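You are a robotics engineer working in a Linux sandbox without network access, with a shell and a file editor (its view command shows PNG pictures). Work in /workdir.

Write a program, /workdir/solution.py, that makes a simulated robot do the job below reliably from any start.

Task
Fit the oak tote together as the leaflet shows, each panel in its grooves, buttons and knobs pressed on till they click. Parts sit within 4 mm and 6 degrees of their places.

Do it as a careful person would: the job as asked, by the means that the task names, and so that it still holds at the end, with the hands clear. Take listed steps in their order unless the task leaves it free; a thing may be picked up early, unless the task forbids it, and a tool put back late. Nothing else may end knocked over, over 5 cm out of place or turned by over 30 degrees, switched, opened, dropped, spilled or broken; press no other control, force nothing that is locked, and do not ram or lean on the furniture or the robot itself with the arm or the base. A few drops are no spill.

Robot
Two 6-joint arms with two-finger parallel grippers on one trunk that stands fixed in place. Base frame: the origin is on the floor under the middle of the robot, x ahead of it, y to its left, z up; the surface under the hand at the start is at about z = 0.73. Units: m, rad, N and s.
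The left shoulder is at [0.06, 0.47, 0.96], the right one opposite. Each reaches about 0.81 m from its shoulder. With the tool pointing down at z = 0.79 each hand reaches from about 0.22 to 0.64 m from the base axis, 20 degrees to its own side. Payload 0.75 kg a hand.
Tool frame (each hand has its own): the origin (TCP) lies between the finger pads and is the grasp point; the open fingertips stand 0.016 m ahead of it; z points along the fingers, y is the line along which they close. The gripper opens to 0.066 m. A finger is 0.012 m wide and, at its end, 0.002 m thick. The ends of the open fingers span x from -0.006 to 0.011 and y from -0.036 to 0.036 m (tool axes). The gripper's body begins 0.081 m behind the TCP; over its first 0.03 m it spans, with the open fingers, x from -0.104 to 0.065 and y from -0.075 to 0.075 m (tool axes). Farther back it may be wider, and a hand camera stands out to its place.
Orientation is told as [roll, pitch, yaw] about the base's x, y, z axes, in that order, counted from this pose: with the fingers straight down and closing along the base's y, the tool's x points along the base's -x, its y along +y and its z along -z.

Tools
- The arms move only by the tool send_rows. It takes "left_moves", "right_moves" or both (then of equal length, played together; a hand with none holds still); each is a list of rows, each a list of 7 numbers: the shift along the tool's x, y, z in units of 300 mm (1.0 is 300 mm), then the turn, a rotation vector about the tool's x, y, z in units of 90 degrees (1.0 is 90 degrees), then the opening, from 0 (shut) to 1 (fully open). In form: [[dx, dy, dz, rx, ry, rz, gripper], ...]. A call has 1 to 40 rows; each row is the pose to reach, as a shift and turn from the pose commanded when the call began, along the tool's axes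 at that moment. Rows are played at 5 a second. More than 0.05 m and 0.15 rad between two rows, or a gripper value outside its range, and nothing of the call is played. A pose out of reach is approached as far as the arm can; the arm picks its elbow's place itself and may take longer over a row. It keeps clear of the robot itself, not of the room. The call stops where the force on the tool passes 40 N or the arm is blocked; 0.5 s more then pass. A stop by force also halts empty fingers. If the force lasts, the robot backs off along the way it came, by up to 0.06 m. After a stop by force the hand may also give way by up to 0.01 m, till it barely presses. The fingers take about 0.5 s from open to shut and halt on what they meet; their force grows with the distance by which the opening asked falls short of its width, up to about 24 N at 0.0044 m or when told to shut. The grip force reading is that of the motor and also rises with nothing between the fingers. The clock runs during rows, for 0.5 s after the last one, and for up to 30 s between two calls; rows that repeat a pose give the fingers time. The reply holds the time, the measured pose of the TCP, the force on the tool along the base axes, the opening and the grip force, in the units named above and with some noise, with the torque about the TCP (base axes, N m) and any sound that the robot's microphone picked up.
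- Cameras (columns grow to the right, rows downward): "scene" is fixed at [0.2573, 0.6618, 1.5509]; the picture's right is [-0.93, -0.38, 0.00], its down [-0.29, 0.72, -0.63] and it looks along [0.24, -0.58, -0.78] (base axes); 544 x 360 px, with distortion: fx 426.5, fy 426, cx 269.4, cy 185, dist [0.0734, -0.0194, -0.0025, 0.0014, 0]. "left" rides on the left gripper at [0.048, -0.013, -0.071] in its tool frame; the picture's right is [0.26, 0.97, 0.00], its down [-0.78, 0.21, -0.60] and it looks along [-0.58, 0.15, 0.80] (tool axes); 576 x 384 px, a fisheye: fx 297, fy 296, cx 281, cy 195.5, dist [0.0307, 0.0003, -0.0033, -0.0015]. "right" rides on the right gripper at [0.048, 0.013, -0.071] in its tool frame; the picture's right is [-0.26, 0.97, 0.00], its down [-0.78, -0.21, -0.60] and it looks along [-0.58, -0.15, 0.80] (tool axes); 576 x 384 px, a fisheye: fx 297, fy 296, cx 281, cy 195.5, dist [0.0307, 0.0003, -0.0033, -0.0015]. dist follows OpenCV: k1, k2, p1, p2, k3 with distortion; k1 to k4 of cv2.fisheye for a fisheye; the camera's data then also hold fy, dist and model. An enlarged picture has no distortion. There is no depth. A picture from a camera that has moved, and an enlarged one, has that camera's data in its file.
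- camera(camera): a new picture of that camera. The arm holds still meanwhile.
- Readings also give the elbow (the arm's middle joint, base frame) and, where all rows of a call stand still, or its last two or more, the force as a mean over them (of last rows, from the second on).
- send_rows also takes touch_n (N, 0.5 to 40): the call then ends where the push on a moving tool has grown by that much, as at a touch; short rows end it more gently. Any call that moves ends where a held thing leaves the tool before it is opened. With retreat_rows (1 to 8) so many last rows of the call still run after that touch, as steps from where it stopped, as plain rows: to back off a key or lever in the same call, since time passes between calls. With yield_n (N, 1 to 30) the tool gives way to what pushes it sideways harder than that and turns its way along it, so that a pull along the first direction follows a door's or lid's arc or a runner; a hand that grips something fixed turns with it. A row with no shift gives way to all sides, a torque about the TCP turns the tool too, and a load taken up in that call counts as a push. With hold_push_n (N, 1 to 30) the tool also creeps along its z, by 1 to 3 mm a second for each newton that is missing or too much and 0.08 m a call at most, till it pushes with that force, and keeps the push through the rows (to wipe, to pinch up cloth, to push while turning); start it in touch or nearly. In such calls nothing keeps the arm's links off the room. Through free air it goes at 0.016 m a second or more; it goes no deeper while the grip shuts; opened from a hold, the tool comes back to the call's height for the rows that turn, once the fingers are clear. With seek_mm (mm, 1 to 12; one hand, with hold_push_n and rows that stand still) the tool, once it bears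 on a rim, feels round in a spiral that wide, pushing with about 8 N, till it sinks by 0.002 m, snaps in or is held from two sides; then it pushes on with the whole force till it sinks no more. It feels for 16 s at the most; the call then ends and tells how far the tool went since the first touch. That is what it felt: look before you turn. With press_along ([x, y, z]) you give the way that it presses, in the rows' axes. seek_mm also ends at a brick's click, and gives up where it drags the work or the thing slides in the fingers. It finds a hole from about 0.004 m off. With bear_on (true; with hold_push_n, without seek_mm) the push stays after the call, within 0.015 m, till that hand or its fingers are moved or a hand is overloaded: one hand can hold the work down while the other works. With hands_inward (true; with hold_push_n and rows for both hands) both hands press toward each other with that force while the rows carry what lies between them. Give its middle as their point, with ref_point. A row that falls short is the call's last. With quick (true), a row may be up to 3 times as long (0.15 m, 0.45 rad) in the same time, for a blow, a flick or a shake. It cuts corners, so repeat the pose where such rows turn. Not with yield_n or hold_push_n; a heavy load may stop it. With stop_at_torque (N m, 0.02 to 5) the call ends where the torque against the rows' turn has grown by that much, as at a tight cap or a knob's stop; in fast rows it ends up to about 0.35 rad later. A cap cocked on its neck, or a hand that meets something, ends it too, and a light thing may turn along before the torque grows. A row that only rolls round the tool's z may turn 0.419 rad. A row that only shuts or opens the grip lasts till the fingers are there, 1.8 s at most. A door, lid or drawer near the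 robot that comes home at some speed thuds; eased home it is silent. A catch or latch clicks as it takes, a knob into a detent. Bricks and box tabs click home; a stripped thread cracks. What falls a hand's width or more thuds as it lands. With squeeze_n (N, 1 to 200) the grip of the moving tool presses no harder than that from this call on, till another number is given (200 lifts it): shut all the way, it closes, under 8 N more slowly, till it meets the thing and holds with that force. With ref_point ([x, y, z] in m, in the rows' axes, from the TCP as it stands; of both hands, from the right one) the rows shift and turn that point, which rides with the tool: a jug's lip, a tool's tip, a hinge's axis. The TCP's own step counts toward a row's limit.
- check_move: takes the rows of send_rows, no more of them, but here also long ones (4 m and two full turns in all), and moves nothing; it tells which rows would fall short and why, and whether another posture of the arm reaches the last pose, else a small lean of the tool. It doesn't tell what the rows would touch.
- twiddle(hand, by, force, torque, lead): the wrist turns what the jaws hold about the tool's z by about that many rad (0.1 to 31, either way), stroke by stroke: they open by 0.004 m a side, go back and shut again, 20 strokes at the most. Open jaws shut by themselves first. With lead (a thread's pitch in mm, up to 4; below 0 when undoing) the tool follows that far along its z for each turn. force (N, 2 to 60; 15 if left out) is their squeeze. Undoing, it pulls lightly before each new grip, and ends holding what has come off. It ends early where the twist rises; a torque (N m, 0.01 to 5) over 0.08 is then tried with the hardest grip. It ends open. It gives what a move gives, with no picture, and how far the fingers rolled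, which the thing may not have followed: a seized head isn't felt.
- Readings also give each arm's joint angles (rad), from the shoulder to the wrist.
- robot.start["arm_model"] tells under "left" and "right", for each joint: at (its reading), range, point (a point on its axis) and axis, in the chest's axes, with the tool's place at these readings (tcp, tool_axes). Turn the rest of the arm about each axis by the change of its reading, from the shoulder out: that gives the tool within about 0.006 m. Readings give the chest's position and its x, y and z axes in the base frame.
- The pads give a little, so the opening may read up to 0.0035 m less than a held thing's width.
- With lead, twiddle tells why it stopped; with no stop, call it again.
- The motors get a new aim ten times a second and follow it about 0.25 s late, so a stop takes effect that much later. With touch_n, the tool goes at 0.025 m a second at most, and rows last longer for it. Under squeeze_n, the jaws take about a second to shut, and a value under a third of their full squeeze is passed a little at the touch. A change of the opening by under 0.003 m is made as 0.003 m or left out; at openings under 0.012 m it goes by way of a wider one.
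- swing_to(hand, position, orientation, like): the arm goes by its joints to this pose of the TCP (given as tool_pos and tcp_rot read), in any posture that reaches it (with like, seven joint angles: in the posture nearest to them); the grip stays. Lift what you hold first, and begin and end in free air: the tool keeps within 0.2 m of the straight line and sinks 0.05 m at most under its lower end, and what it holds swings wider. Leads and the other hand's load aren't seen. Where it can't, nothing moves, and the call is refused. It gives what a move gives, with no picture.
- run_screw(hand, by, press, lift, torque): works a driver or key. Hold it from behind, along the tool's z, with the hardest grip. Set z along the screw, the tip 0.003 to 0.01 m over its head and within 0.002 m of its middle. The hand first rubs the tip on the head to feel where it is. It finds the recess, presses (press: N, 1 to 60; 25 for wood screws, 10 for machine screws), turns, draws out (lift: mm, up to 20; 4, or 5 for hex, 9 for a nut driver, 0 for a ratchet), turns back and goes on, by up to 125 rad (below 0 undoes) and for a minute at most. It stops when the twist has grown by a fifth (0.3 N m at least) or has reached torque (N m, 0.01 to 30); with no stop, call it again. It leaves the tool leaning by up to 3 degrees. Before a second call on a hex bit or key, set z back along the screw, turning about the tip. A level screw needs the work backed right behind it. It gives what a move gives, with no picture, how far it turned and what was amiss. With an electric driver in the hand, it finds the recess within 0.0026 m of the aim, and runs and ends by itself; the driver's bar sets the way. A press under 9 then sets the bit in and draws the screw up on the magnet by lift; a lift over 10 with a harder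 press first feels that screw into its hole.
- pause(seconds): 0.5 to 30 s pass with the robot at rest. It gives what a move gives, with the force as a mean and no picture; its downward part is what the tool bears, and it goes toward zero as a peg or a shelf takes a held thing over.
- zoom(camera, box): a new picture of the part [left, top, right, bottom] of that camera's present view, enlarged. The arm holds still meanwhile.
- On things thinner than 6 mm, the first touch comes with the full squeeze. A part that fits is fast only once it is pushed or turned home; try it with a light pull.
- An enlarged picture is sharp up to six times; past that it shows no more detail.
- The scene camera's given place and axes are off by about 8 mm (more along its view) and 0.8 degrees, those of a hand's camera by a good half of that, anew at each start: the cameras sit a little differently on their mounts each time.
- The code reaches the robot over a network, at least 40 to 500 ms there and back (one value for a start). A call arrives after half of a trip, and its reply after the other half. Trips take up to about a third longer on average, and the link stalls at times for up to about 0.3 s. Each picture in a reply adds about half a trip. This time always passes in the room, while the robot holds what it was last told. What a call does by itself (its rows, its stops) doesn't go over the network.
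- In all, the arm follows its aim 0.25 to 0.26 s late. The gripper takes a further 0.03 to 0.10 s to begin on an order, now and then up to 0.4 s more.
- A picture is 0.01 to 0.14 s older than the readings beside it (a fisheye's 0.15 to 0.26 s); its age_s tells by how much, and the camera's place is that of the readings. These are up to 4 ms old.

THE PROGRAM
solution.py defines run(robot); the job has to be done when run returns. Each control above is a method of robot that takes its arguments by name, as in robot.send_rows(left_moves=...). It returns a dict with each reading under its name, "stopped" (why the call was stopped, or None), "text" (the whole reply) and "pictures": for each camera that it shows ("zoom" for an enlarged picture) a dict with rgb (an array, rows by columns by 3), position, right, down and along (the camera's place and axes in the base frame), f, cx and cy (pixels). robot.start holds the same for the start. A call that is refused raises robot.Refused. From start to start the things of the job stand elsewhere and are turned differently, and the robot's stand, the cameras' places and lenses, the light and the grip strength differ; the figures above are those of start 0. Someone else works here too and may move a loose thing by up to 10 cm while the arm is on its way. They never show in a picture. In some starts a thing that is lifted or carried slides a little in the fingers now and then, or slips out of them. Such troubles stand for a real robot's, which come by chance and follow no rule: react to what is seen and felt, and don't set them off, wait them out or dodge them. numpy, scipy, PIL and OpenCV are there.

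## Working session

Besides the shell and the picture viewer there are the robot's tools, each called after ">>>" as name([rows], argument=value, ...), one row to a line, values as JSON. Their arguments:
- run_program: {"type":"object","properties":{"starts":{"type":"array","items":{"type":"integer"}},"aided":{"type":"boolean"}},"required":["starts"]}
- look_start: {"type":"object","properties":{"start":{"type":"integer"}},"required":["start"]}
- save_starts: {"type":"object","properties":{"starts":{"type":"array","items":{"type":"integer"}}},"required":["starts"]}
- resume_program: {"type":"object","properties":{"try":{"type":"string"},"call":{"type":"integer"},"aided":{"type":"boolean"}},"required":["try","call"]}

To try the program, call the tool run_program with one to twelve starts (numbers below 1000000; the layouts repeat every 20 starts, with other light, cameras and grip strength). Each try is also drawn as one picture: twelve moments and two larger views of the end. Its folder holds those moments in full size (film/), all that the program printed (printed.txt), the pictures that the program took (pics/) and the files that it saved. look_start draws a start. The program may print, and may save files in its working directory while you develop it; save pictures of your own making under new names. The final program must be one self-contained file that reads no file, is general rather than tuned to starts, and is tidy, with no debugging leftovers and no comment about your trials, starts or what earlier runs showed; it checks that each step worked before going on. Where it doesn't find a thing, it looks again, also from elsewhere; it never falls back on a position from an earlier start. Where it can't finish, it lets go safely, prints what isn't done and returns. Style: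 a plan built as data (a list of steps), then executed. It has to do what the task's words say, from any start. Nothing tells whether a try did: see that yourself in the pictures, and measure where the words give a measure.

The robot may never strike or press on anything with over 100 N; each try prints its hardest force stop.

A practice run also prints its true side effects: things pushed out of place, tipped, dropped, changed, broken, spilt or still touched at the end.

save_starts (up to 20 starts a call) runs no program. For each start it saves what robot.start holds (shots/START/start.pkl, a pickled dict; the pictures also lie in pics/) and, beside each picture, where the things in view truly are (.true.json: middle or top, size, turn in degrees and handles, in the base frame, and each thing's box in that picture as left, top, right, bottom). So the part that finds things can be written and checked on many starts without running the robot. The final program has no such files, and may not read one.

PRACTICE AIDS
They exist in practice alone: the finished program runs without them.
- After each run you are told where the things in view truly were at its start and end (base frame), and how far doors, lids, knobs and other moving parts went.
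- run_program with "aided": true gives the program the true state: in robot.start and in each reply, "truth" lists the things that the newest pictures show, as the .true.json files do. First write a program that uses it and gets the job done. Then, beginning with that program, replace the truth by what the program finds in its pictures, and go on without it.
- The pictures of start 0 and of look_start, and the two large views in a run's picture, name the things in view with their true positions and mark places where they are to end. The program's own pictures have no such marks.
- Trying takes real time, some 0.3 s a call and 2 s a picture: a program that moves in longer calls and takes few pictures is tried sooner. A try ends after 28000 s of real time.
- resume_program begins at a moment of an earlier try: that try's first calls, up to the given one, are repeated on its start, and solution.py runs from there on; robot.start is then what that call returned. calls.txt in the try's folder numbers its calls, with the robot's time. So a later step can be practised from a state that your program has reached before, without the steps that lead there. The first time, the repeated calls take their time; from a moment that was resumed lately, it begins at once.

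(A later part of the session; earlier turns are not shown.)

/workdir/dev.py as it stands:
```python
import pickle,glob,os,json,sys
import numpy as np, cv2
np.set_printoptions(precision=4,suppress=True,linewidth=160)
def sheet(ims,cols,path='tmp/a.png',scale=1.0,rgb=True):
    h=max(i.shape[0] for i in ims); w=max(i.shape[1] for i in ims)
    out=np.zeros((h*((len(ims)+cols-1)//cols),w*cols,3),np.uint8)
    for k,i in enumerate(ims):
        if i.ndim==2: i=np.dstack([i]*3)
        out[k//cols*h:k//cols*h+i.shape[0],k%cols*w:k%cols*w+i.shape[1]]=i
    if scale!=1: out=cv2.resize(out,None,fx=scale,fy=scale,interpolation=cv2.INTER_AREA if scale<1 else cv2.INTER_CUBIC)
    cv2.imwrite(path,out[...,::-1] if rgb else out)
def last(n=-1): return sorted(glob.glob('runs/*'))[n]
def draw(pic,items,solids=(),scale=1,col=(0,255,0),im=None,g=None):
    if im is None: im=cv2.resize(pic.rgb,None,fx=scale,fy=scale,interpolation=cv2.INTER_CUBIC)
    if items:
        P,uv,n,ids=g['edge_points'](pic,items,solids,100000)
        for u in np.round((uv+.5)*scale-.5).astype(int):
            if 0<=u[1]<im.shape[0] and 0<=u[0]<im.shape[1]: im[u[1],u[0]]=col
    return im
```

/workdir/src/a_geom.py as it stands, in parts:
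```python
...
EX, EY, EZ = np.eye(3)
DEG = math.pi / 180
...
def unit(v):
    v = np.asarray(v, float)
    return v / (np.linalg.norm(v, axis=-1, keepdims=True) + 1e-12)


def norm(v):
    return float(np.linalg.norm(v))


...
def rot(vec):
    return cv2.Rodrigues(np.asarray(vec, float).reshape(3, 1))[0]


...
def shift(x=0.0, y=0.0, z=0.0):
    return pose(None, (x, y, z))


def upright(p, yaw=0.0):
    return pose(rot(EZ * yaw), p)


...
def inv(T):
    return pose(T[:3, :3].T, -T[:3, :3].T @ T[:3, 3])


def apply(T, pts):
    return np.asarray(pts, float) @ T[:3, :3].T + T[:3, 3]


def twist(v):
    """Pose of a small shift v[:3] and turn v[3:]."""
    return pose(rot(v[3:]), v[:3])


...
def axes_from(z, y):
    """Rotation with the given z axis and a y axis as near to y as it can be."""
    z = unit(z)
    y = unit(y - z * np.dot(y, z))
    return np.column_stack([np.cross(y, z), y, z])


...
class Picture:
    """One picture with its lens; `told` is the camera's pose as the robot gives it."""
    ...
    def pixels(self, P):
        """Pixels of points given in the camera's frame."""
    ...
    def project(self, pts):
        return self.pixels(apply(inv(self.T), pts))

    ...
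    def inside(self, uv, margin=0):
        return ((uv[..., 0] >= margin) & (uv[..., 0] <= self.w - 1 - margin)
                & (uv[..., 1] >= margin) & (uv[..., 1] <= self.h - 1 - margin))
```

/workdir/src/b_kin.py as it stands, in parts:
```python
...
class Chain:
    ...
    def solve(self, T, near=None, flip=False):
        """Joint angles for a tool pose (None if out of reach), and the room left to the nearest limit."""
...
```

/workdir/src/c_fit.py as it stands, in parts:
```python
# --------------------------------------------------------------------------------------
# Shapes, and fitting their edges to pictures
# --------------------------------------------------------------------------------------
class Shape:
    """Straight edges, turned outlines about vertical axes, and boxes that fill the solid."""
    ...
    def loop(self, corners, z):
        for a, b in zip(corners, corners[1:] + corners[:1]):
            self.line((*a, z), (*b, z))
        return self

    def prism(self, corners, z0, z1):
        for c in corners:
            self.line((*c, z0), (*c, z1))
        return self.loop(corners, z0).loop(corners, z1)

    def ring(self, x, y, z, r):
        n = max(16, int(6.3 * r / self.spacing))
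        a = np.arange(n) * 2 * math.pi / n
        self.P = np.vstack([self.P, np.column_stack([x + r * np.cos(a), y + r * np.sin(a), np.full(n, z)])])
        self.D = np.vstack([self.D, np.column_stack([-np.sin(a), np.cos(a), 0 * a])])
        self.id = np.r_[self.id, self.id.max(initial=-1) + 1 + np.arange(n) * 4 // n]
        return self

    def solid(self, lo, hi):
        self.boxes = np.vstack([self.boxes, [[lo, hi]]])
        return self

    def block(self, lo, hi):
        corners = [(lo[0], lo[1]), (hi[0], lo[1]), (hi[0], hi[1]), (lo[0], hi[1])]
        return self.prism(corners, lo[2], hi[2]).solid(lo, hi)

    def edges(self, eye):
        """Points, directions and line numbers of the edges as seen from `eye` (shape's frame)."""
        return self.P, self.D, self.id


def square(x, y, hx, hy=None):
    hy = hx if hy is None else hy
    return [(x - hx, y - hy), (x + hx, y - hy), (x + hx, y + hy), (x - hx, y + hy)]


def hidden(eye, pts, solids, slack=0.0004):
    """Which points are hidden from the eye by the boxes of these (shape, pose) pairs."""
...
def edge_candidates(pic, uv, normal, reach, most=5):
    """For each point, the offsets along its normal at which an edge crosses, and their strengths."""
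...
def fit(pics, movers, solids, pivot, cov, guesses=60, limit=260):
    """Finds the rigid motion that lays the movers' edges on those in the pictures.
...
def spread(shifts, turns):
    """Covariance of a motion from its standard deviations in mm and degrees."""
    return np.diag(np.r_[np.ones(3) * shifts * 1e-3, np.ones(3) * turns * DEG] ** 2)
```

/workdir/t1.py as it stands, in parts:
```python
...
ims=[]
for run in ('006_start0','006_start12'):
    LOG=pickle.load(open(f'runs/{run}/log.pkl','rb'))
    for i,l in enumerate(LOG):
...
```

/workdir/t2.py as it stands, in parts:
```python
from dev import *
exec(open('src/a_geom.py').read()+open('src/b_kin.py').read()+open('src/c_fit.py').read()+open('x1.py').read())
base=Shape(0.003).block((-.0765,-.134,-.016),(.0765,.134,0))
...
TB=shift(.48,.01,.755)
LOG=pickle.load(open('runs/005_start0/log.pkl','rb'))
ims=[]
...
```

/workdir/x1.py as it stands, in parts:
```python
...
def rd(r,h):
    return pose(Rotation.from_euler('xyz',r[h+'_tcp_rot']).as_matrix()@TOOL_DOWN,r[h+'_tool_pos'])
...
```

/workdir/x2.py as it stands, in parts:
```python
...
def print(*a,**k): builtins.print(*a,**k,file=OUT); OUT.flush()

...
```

View /workdir/tmp/a.png

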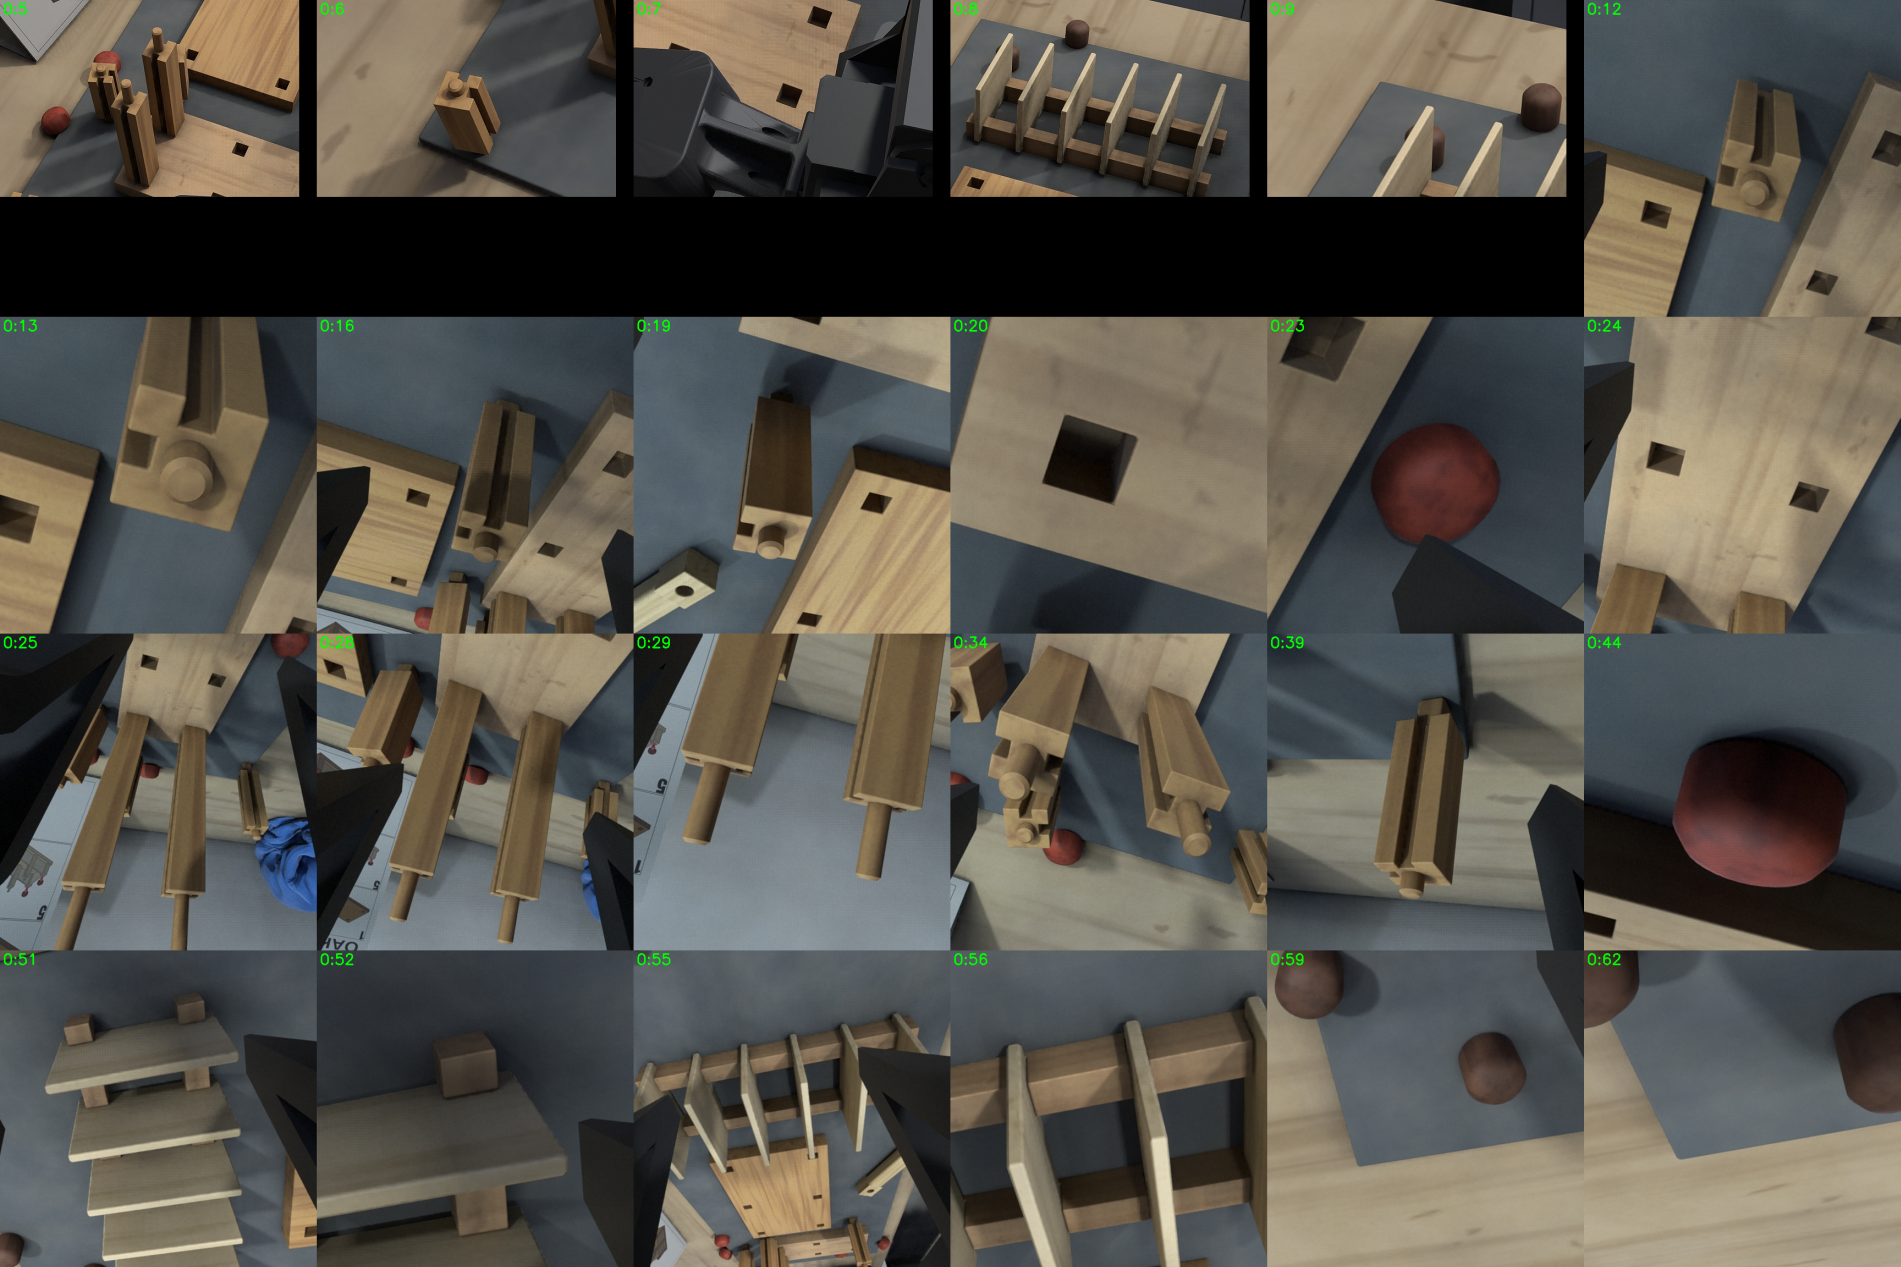

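View /workdir/tmp/b.png

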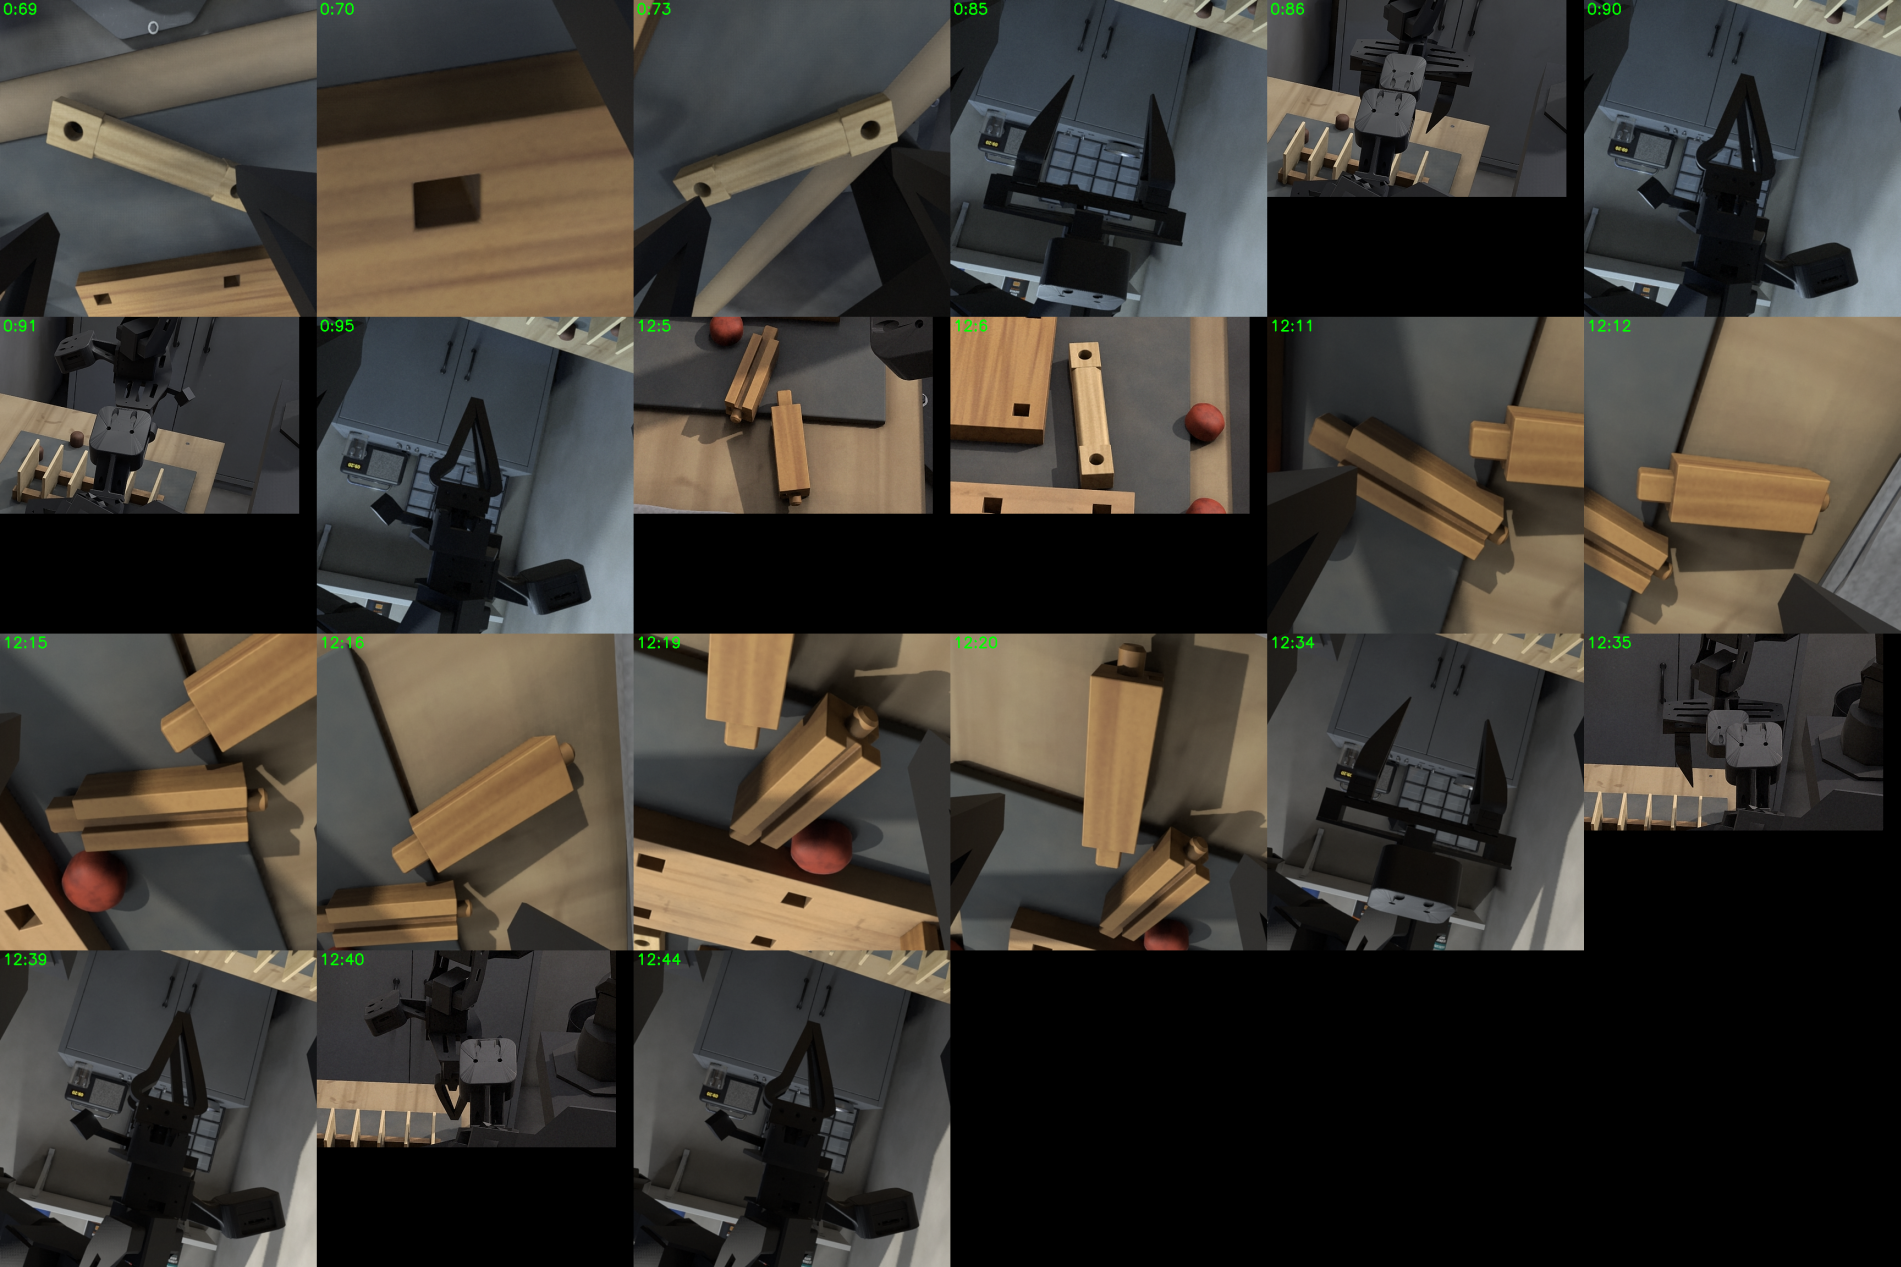

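```bash
cd /workdir; python3 - <<'EOF'
s=open('src/c_fit.py').read()
s=s.replace('''        return self.P, self.D, self.id
''','''        parts = [(self.P, self.D, self.id)]
        for k, skin in enumerate(self.turned):
            view = axes_from(skin.mean(0) - eye, unit([0.31, 0.57, 0.76]))
            flat = (skin - eye) @ view
            rim = skin[cv2.convexHull((1000 * flat[:, :2] / flat[:, 2:]).astype(np.float32), returnPoints=False)[:, 0]]
            rim = np.vstack([rim, rim[:1]])
            steps = np.diff(rim, axis=0)
            run = np.r_[0, np.cumsum(np.linalg.norm((steps @ view)[:, :2], axis=1))]
            n = max(24, int(run[-1] / self.spacing))
            at = (np.arange(n) + 0.5) / n * run[-1]
            P = np.column_stack([np.interp(at, run, rim[:, i]) for i in range(3)])
            D = unit(steps[np.searchsorted(run, at) - 1] @ view * [1, 1, 0]) @ view.T
            parts.append((P, D, 500 + 10 * k + np.arange(n) * 8 // n))
        return [np.concatenate(x) for x in zip(*parts)]
''').replace('''    def solid(self, lo, hi):''','''    def lathe(self, profile):
        """A convex body of revolution about the z axis, from (radius, height) pairs."""
        a = np.arange(48) * math.pi / 24
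        self.turned.append(np.array([[r * math.cos(t), r * math.sin(t), z] for r, z in profile for t in a]))
        r, z = np.array(profile).T
        wide = z[r > 0.8 * r.max()]
        return self.solid((-0.56 * r.max(), -0.56 * r.max(), wide.min()), (0.56 * r.max(), 0.56 * r.max(), wide.max()))

    def solid(self, lo, hi):''')
open('src/c_fit.py','w').write(s)
EOF
cat > ba.py <<'EOF'
from dev import *
exec(open('src/a_geom.py').read()+open('src/b_kin.py').read()+open('src/c_fit.py').read()+open('x1.py').read())
th=dict(bx=480,by=10,bz=757,bhx=76.5,bhy=134,hole=7.5,pitch=115,matz=739,mx0=285,mx1=635,my0=-370,my1=410,
 sx0=328,sx1=542,sy0=205,sy1=311,sz=757,shole=7.5,sh0=350,sh1=435,
 half=13,gw=3.7,gd=7,ten=7,tl=14,cb=73,pr=5.5,tb=140,
 pl=50.5,pt=3,ph=35.5,ry=30,rw=7,rz=760,rx0=320,rx1=580,slot=3.7,
 bl=73,bw=13,bh=10,be=47,bhole=6.5,bp=57.5)
th.update({f'o{i}{k}':0. for i in range(7) for k in 'xya'})
def post(t,grooves,body,total):
    h,w,d=t['half'],t['gw'],t['gd']; c=[]
    for k in range(4):
        R=rot(EZ*k*math.pi/2)[:2,:2]
        c+=[tuple(R@p) for p in ([(h,-h),(h,-w),(h-d,-w),(h-d,w),(h,w)] if k in grooves else [(h,-h)])]
    s=Shape(.002).prism(c,0,body).block((-t['ten'],-t['ten'],-t['tl']),(t['ten'],t['ten'],0))
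    top=total-t['tl']
    s.lathe([(t['pr'],body),(t['pr'],top-.001),(t['pr']-.001,top)])
    s.solid((d-h,d-h,0),(h-d,h-d,body))
    for k in range(4):
        R=rot(EZ*k*math.pi/2)
        for a,b in ([(-h,-w),(w,h)] if k in grooves else [(-h,h)]):
            p=np.array([R@[h-d-.001,a,0],R@[h,b,body]]); s.solid(p.min(0),p.max(0))
    return s
def scene(th,start):
    t={k:v/1000 for k,v in th.items()}
    out=[]
    b=Shape(.004).block((-t['bhx'],-t['bhy'],t['matz']-t['bz']),(t['bhx'],t['bhy'],0)); b.spacing=.0015
    for x in(-.5,.5):
        for y in(-1,0,1): b.loop(square(x*t['pitch'],y*t['pitch'],t['hole']),0)
    out.append((b,shift(t['bx'],t['by'],t['bz'])))
    out.append((Shape(.008).loop([(t['mx0'],t['my0']),(t['mx1'],t['my0']),(t['mx1'],t['my1']),(t['mx0'],t['my1'])],t['matz']),np.eye(4)))
    s=Shape(.004).block((t['sx0'],t['sy0'],t['matz']),(t['sx1'],t['sy1'],t['sz'])); s.spacing=.0015
    for x in(t['sh0'],t['sh1']):
        for y in(.225,.291): s.loop(square(x,y,t['shole']),t['sz'])
    out.append((s,np.eye(4)))
    tp=post(t,(0,2),t['tb'],.185); cp=post(t,(0,1),t['cb'],.097)
    for y in(.225,.291): out.append((tp,upright((.52,y,.743+t['tl']),-math.pi/2)))
    pn=Shape(.003).block((-t['pt'],-t['pl'],-t['ph']),(t['pt'],t['pl'],t['ph']))
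    for k in range(6): out.append((pn,shift(.335+.046*k,-.23,.7785)))
    r=Shape(.002); xs=[t['rx0']]+[.335+.046*k+u*t['slot'] for k in range(6) for u in(-1,1)]+[t['rx1']]
    for y in(-.23-t['ry'],-.23+t['ry']):
        for a,b in zip(xs[::2],xs[1::2]): r.block((a,y-t['rw'],t['matz']),(b,y+t['rw'],t['rz']))
    out.append((r,np.eye(4)))
    def off(i): return upright((t[f'o{i}x'],t[f'o{i}y'],0),t[f'o{i}a']*20)
    if start==0:
        for i,(x,y,a) in enumerate([(.591,.397,-169),(.593,.229,108),(.356,.16,-177),(.533,.177,-68)]): out.append((cp,upright((x,y,.739+t['tl']),a*DEG)@off(i)))
        br=Shape(.002)
        for u in(-1,1):
            lo,hi=sorted((u*t['be'],u*t['bl'])); br.block((lo,-t['bw'],-t['bh']),(hi,t['bw'],t['bh'])).ring(u*t['bp'],0,t['bh'],t['bhole'])
        br.solid((-t['be'],-.011,-.008),(t['be'],.011,.008))
        out.append((br,upright((.307,-.034,.749),59*DEG)@off(4)))
    return out
def groups(run):
    LOG=pickle.load(open(f'runs/{run}/log.pkl','rb')); G=[]; cur={}
    for i,l in enumerate(LOG):
        if l[0]=='move': cur.pop(l[1],None); lastm=l[3]
        if l[0]=='pic':
            h=l[1]; pic=Picture(list(l[3]['pictures'].values())[0]); pic.i=i
            if h not in cur: cur[h]=dict(h=h,pics=[],r=lastm,start=int(run.split('start')[1]),run=run); G.append(cur[h])
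            cur[h]['pics'].append(pic)
    return G
if __name__=='__main__':
    G=groups('005_start0')+groups('006_start0')+groups('005_start9')+groups('005_start13')
    SC={s:scene(th,s) for s in(0,9,13)}
    for g in G:
        p0=g['pics'][0]; piv=rd(g['r'],g['h'])[:3,3] if g['h']!='scene' else p0.T[:3,3]
        f=fit([p0],SC[g['start']],[],piv,spread(8,2.5 if g['h']!='scene' else .8),guesses=150)
        g['T']=inv(f.motion)@p0.told; g['score']=f.score
    G=[g for g in G if g['score']>.2]; print(len(G))
    keys=list(th)
    for it in range(7):
        SC={s:scene(th,s) for s in(0,9,13)}
        PS={s:[scene({**th,k:th[k]+1e-3},s) for k in keys] for s in(0,9,13)}
        A_=np.eye(len(keys))*.1; b_=np.zeros(len(keys)); back=[]; res=[]
        for i,k in enumerate(keys):
            if k[0]=='o': A_[i,i]+=10; b_[i]-=10*th[k]
        for g in G:
            rows=[]
            for pic in g['pics']:
                pic.T=g['T']; eye=pic.T[:3,3]; sc=SC[g['start']]
                def pts(sc): return np.concatenate([apply(T,s.P) for s,T in sc])
                key=g['start']
                if (key,it) not in PS:
                    P0=pts(sc); PS[key,it]=(P0,np.concatenate([s.D@T[:3,:3].T for s,T in sc]),np.stack([(q-P0)/1e-3 if len(q:=pts(x))==len(P0) else P0*0 for x in PS[key]],-1))
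                P0,D0,dP=PS[key,it]
                C=apply(inv(pic.T),P0); uv=pic.pixels(C)
                ok=np.flatnonzero((C[:,2]>.02)&pic.inside(uv,6)); ok=ok[~hidden(eye,P0[ok],sc)]
                if len(ok)<5: continue
                Pp=P0[ok]; uv=uv[ok]; t_=unit(pic.project(Pp+D0[ok]*1e-4)-uv); n=np.column_stack([-t_[:,1],t_[:,0]])
                sl=np.stack([np.sum((pic.project(Pp+e*1e-5)-uv)*n,1) for e in np.eye(3)],1)/1e-5
                sig=np.maximum(np.linalg.norm(sl,axis=1)*[.002,.0015,.001,.0007,.0005,.0003,.0003][it],.8)
                o,st=edge_candidates(pic,uv,n,int(min(25,2.5*sig.max()+2)))
                w=st*np.exp(-.5*(o/sig[:,None])**2); tot=w.sum(1); r=(w*o).sum(1)/(tot+1e-9); w=tot/(tot+.15)/sig**2
                res.append(r[tot>.3])
                rows.append((np.hstack([sl,np.cross(Pp-eye,sl),np.einsum('ni,nik->nk',sl,dP[ok])]),r,w))
            if not rows: continue
            J,r,w=(np.concatenate(x) for x in zip(*rows)); H=J.T@(J*w[:,None]); gr=J.T@(w*r)
            Hi=np.linalg.inv(H[:6,:6]+np.diag([1e4]*3+[1e3]*3)); A_+=H[6:,6:]-H[6:,:6]@Hi@H[:6,6:]; b_+=gr[6:]-H[6:,:6]@Hi@gr[:6]; back.append((g,Hi,H[:6,6:],gr[:6])); g['info']=H[:6,:6]
        d=np.linalg.solve(A_,b_)
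        for k,v in zip(keys,d): th[k]+=v
        for g,Hi,B,gr in back:
            e=g['T'][:3,3].copy(); g['T']=inv(shift(*e)@twist(Hi@(gr-B@d))@shift(*-e))@g['T']
        print(it,np.std(np.concatenate(res)))
    print({k:round(float(v),2) for k,v in th.items()})
    pickle.dump((th,[{k:v for k,v in g.items() if k!='pics'}|dict(told=g['pics'][0].told,idx=g['pics'][0].i) for g in G]),open('tmp/ba.pkl','wb'))
    sc=scene(th,0); ims=[]
    for g in G:
        for p in g['pics']:
            if g['run']=='006_start0' and p.i in(13,19,28,39,51,56,69,24,8): p.T=g['T']; ims.append(draw(p,sc,g=globals()))
    sheet(ims,3)
EOF
time python3 ba.py
```

```text
166
0 1.1513720237816125
1 0.8378173736847894
2 0.664897025576408
3 0.5698287028507495
4 0.5279312785039291
5 0.4946308210623755
6 0.48425031454901
{'bx': 480.12, 'by': 9.74, 'bz': 758.49, 'bhx': 78.1, 'bhy': 136.13, 'hole': 7.5, 'pitch': 115.55, 'matz': 738.99, 'mx0': 280.74, 'mx1': 638.13, 'my0': -369.91, 'my1': 409.02, 'sx0': 324.58, 'sx1': 545.14, 'sy0': 203.73, 'sy1': 312.48, 'sz': 758.36, 'shole': 6.78, 'sh0': 349.84, 'sh1': 434.89, 'half': 13.0, 'gw': 3.32, 'gd': 5.62, 'ten': 5.79, 'tl': 16.21, 'cb': 71.17, 'pr': 5.5, 'tb': 139.66, 'pl': 49.71, 'pt': 2.89, 'ph': 34.59, 'ry': 33.84, 'rw': 8.36, 'rz': 759.85, 'rx0': 320.31, 'rx1': 579.61, 'slot': 3.49, 'bl': 72.97, 'bw': 13.01, 'bh': 9.5, 'be': 43.55, 'bhole': 4.86, 'bp': 57.99, 'o0x': -0.23, 'o0y': -0.3, 'o0a': 0.42, 'o1x': -0.35, 'o1y': -0.26, 'o1a': -0.64, 'o2x': 0.13, 'o2y': 0.36, 'o2a': 0.04, 'o3x': 0.3, 'o3y': -0.07, 'o3a': -0.18, 'o4x': -0.44, 'o4y': -0.19, 'o4a': 0.3, 'o5x': 0.0, 'o5y': 0.0, 'o5a': 0.0, 'o6x': 0.0, 'o6y': 0.0, 'o6a': 0.0}
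real	1m51.024s
user	3m7.579s
sys	0m1.212s
```

View /workdir/tmp/a.png

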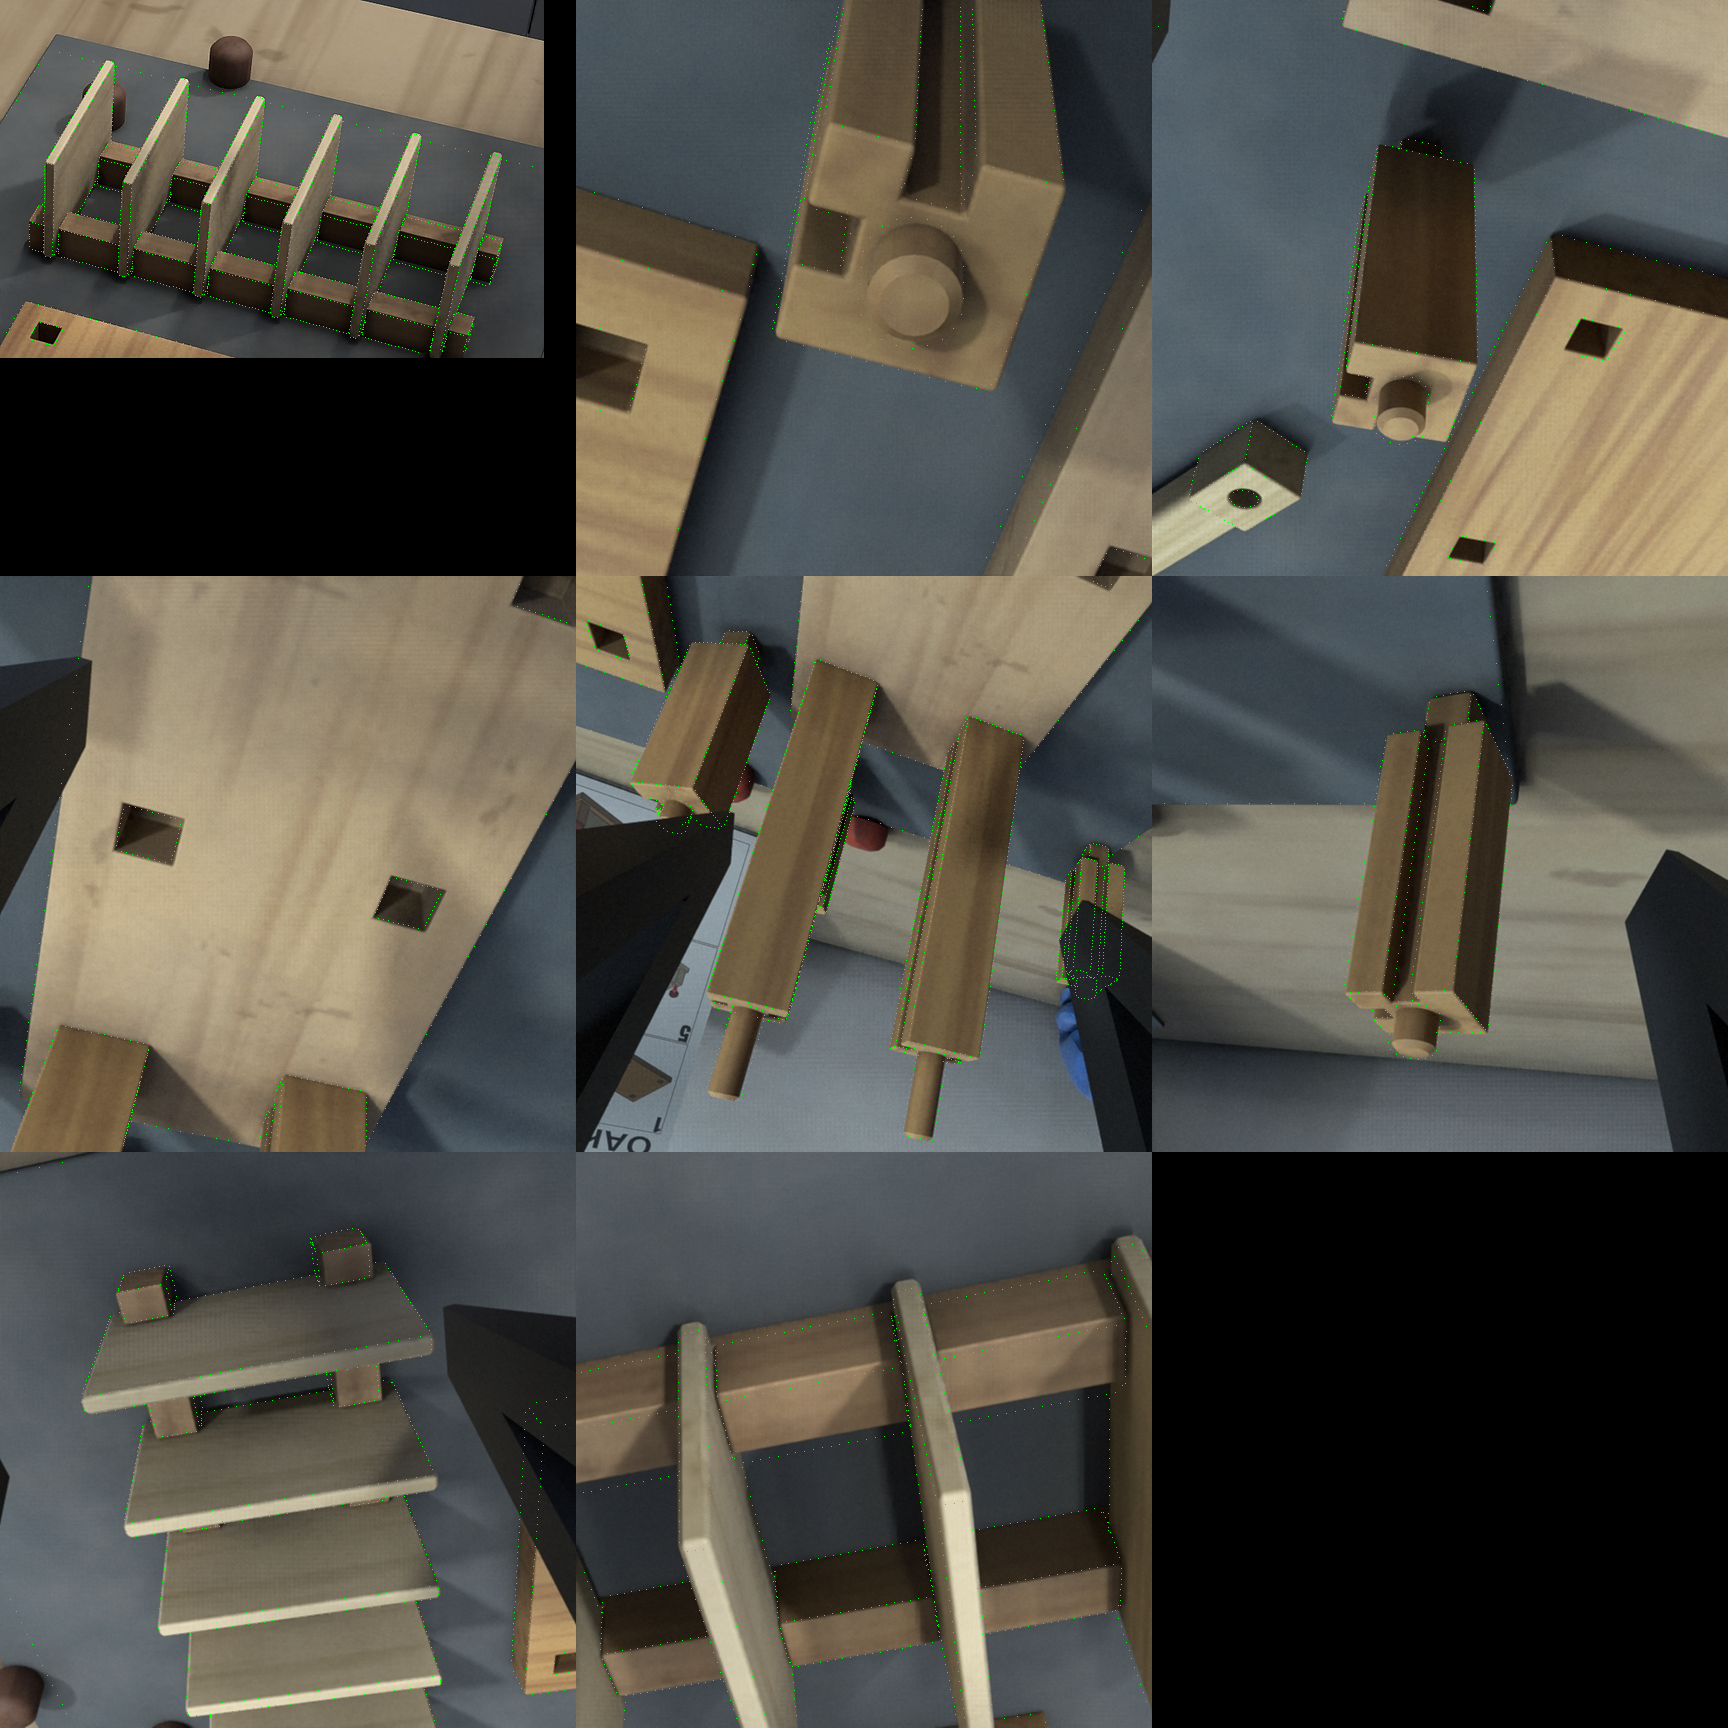

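```bash
cd /workdir; python3 - <<'EOF'
s=open('ba.py').read()
s=s.replace("th.update({f'o{i}","""th.update(bx=480.01,by=10.01,bz=758.6,bhx=78.1,bhy=136.1,hole=6.81,pitch=116.01,mx0=280.3,mx1=639.3,my0=-390.2,my1=410.1,sx0=324.6,sx1=545.1,sy0=203.7,sy1=312.5,sz=758.6,shole=6.8,half=13.01,gw=3.5,gd=6.9,ten=6.01,tl=16.01,cb=71.1,pr=4.7,tb=139.7,pl=49.9,pt=2.9,ph=34.8,ry=32.3,rw=6.9,rz=759.9,slot=3.5,bl=72.97,bw=13.01,bh=9.6,be=43.55,bhole=5.3,bp=58,rx0=320.3,rx1=579.6)
th.update({f'o{i}""")
s=s.replace("range(7):\n        SC","range(6):\n        SC").replace("[.002,.0015,.001,.0007,.0005,.0003,.0003]","[.001,.0007,.0005,.0004,.0003,.0003]").replace("(13,19,28,39,51,56,69,24,8)","(13,56,69)")
s=s.replace("+groups('005_start13')","+groups('005_start13')[::1]")
open('ba.py','w').write(s)
EOF
export OMP_NUM_THREADS=1 OPENBLAS_NUM_THREADS=1; time python3 ba.py | tail -2
```

```text
5 0.4180226840946145
{'bx': 479.98, 'by': 9.96, 'bz': 758.64, 'bhx': 78.05, 'bhy': 136.06, 'hole': 6.4, 'pitch': 115.85, 'matz': 739.31, 'mx0': 280.91, 'mx1': 637.82, 'my0': -387.43, 'my1': 408.55, 'sx0': 324.75, 'sx1': 545.11, 'sy0': 203.74, 'sy1': 312.39, 'sz': 758.56, 'shole': 6.76, 'sh0': 349.97, 'sh1': 434.96, 'half': 12.85, 'gw': 3.31, 'gd': 5.48, 'ten': 5.74, 'tl': 16.24, 'cb': 71.22, 'pr': 4.7, 'tb': 139.56, 'pl': 49.85, 'pt': 2.88, 'ph': 34.51, 'ry': 34.8, 'rw': 8.26, 'rz': 760.23, 'rx0': 320.39, 'rx1': 579.33, 'slot': 3.47, 'bl': 72.92, 'bw': 12.97, 'bh': 9.58, 'be': 43.45, 'bhole': 4.91, 'bp': 58.0, 'o0x': -0.23, 'o0y': 0.01, 'o0a': 0.33, 'o1x': -0.29, 'o1y': -0.16, 'o1a': -0.66, 'o2x': 0.03, 'o2y': 0.23, 'o2a': -0.04, 'o3x': 0.19, 'o3y': -0.09, 'o3a': -0.08, 'o4x': -0.12, 'o4y': -0.08, 'o4a': 0.3, 'o5x': 0.0, 'o5y': 0.0, 'o5a': 0.0, 'o6x': 0.0, 'o6y': 0.0, 'o6a': 0.0}
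real	1m42.218s
user	1m41.174s
sys	0m1.401s
```

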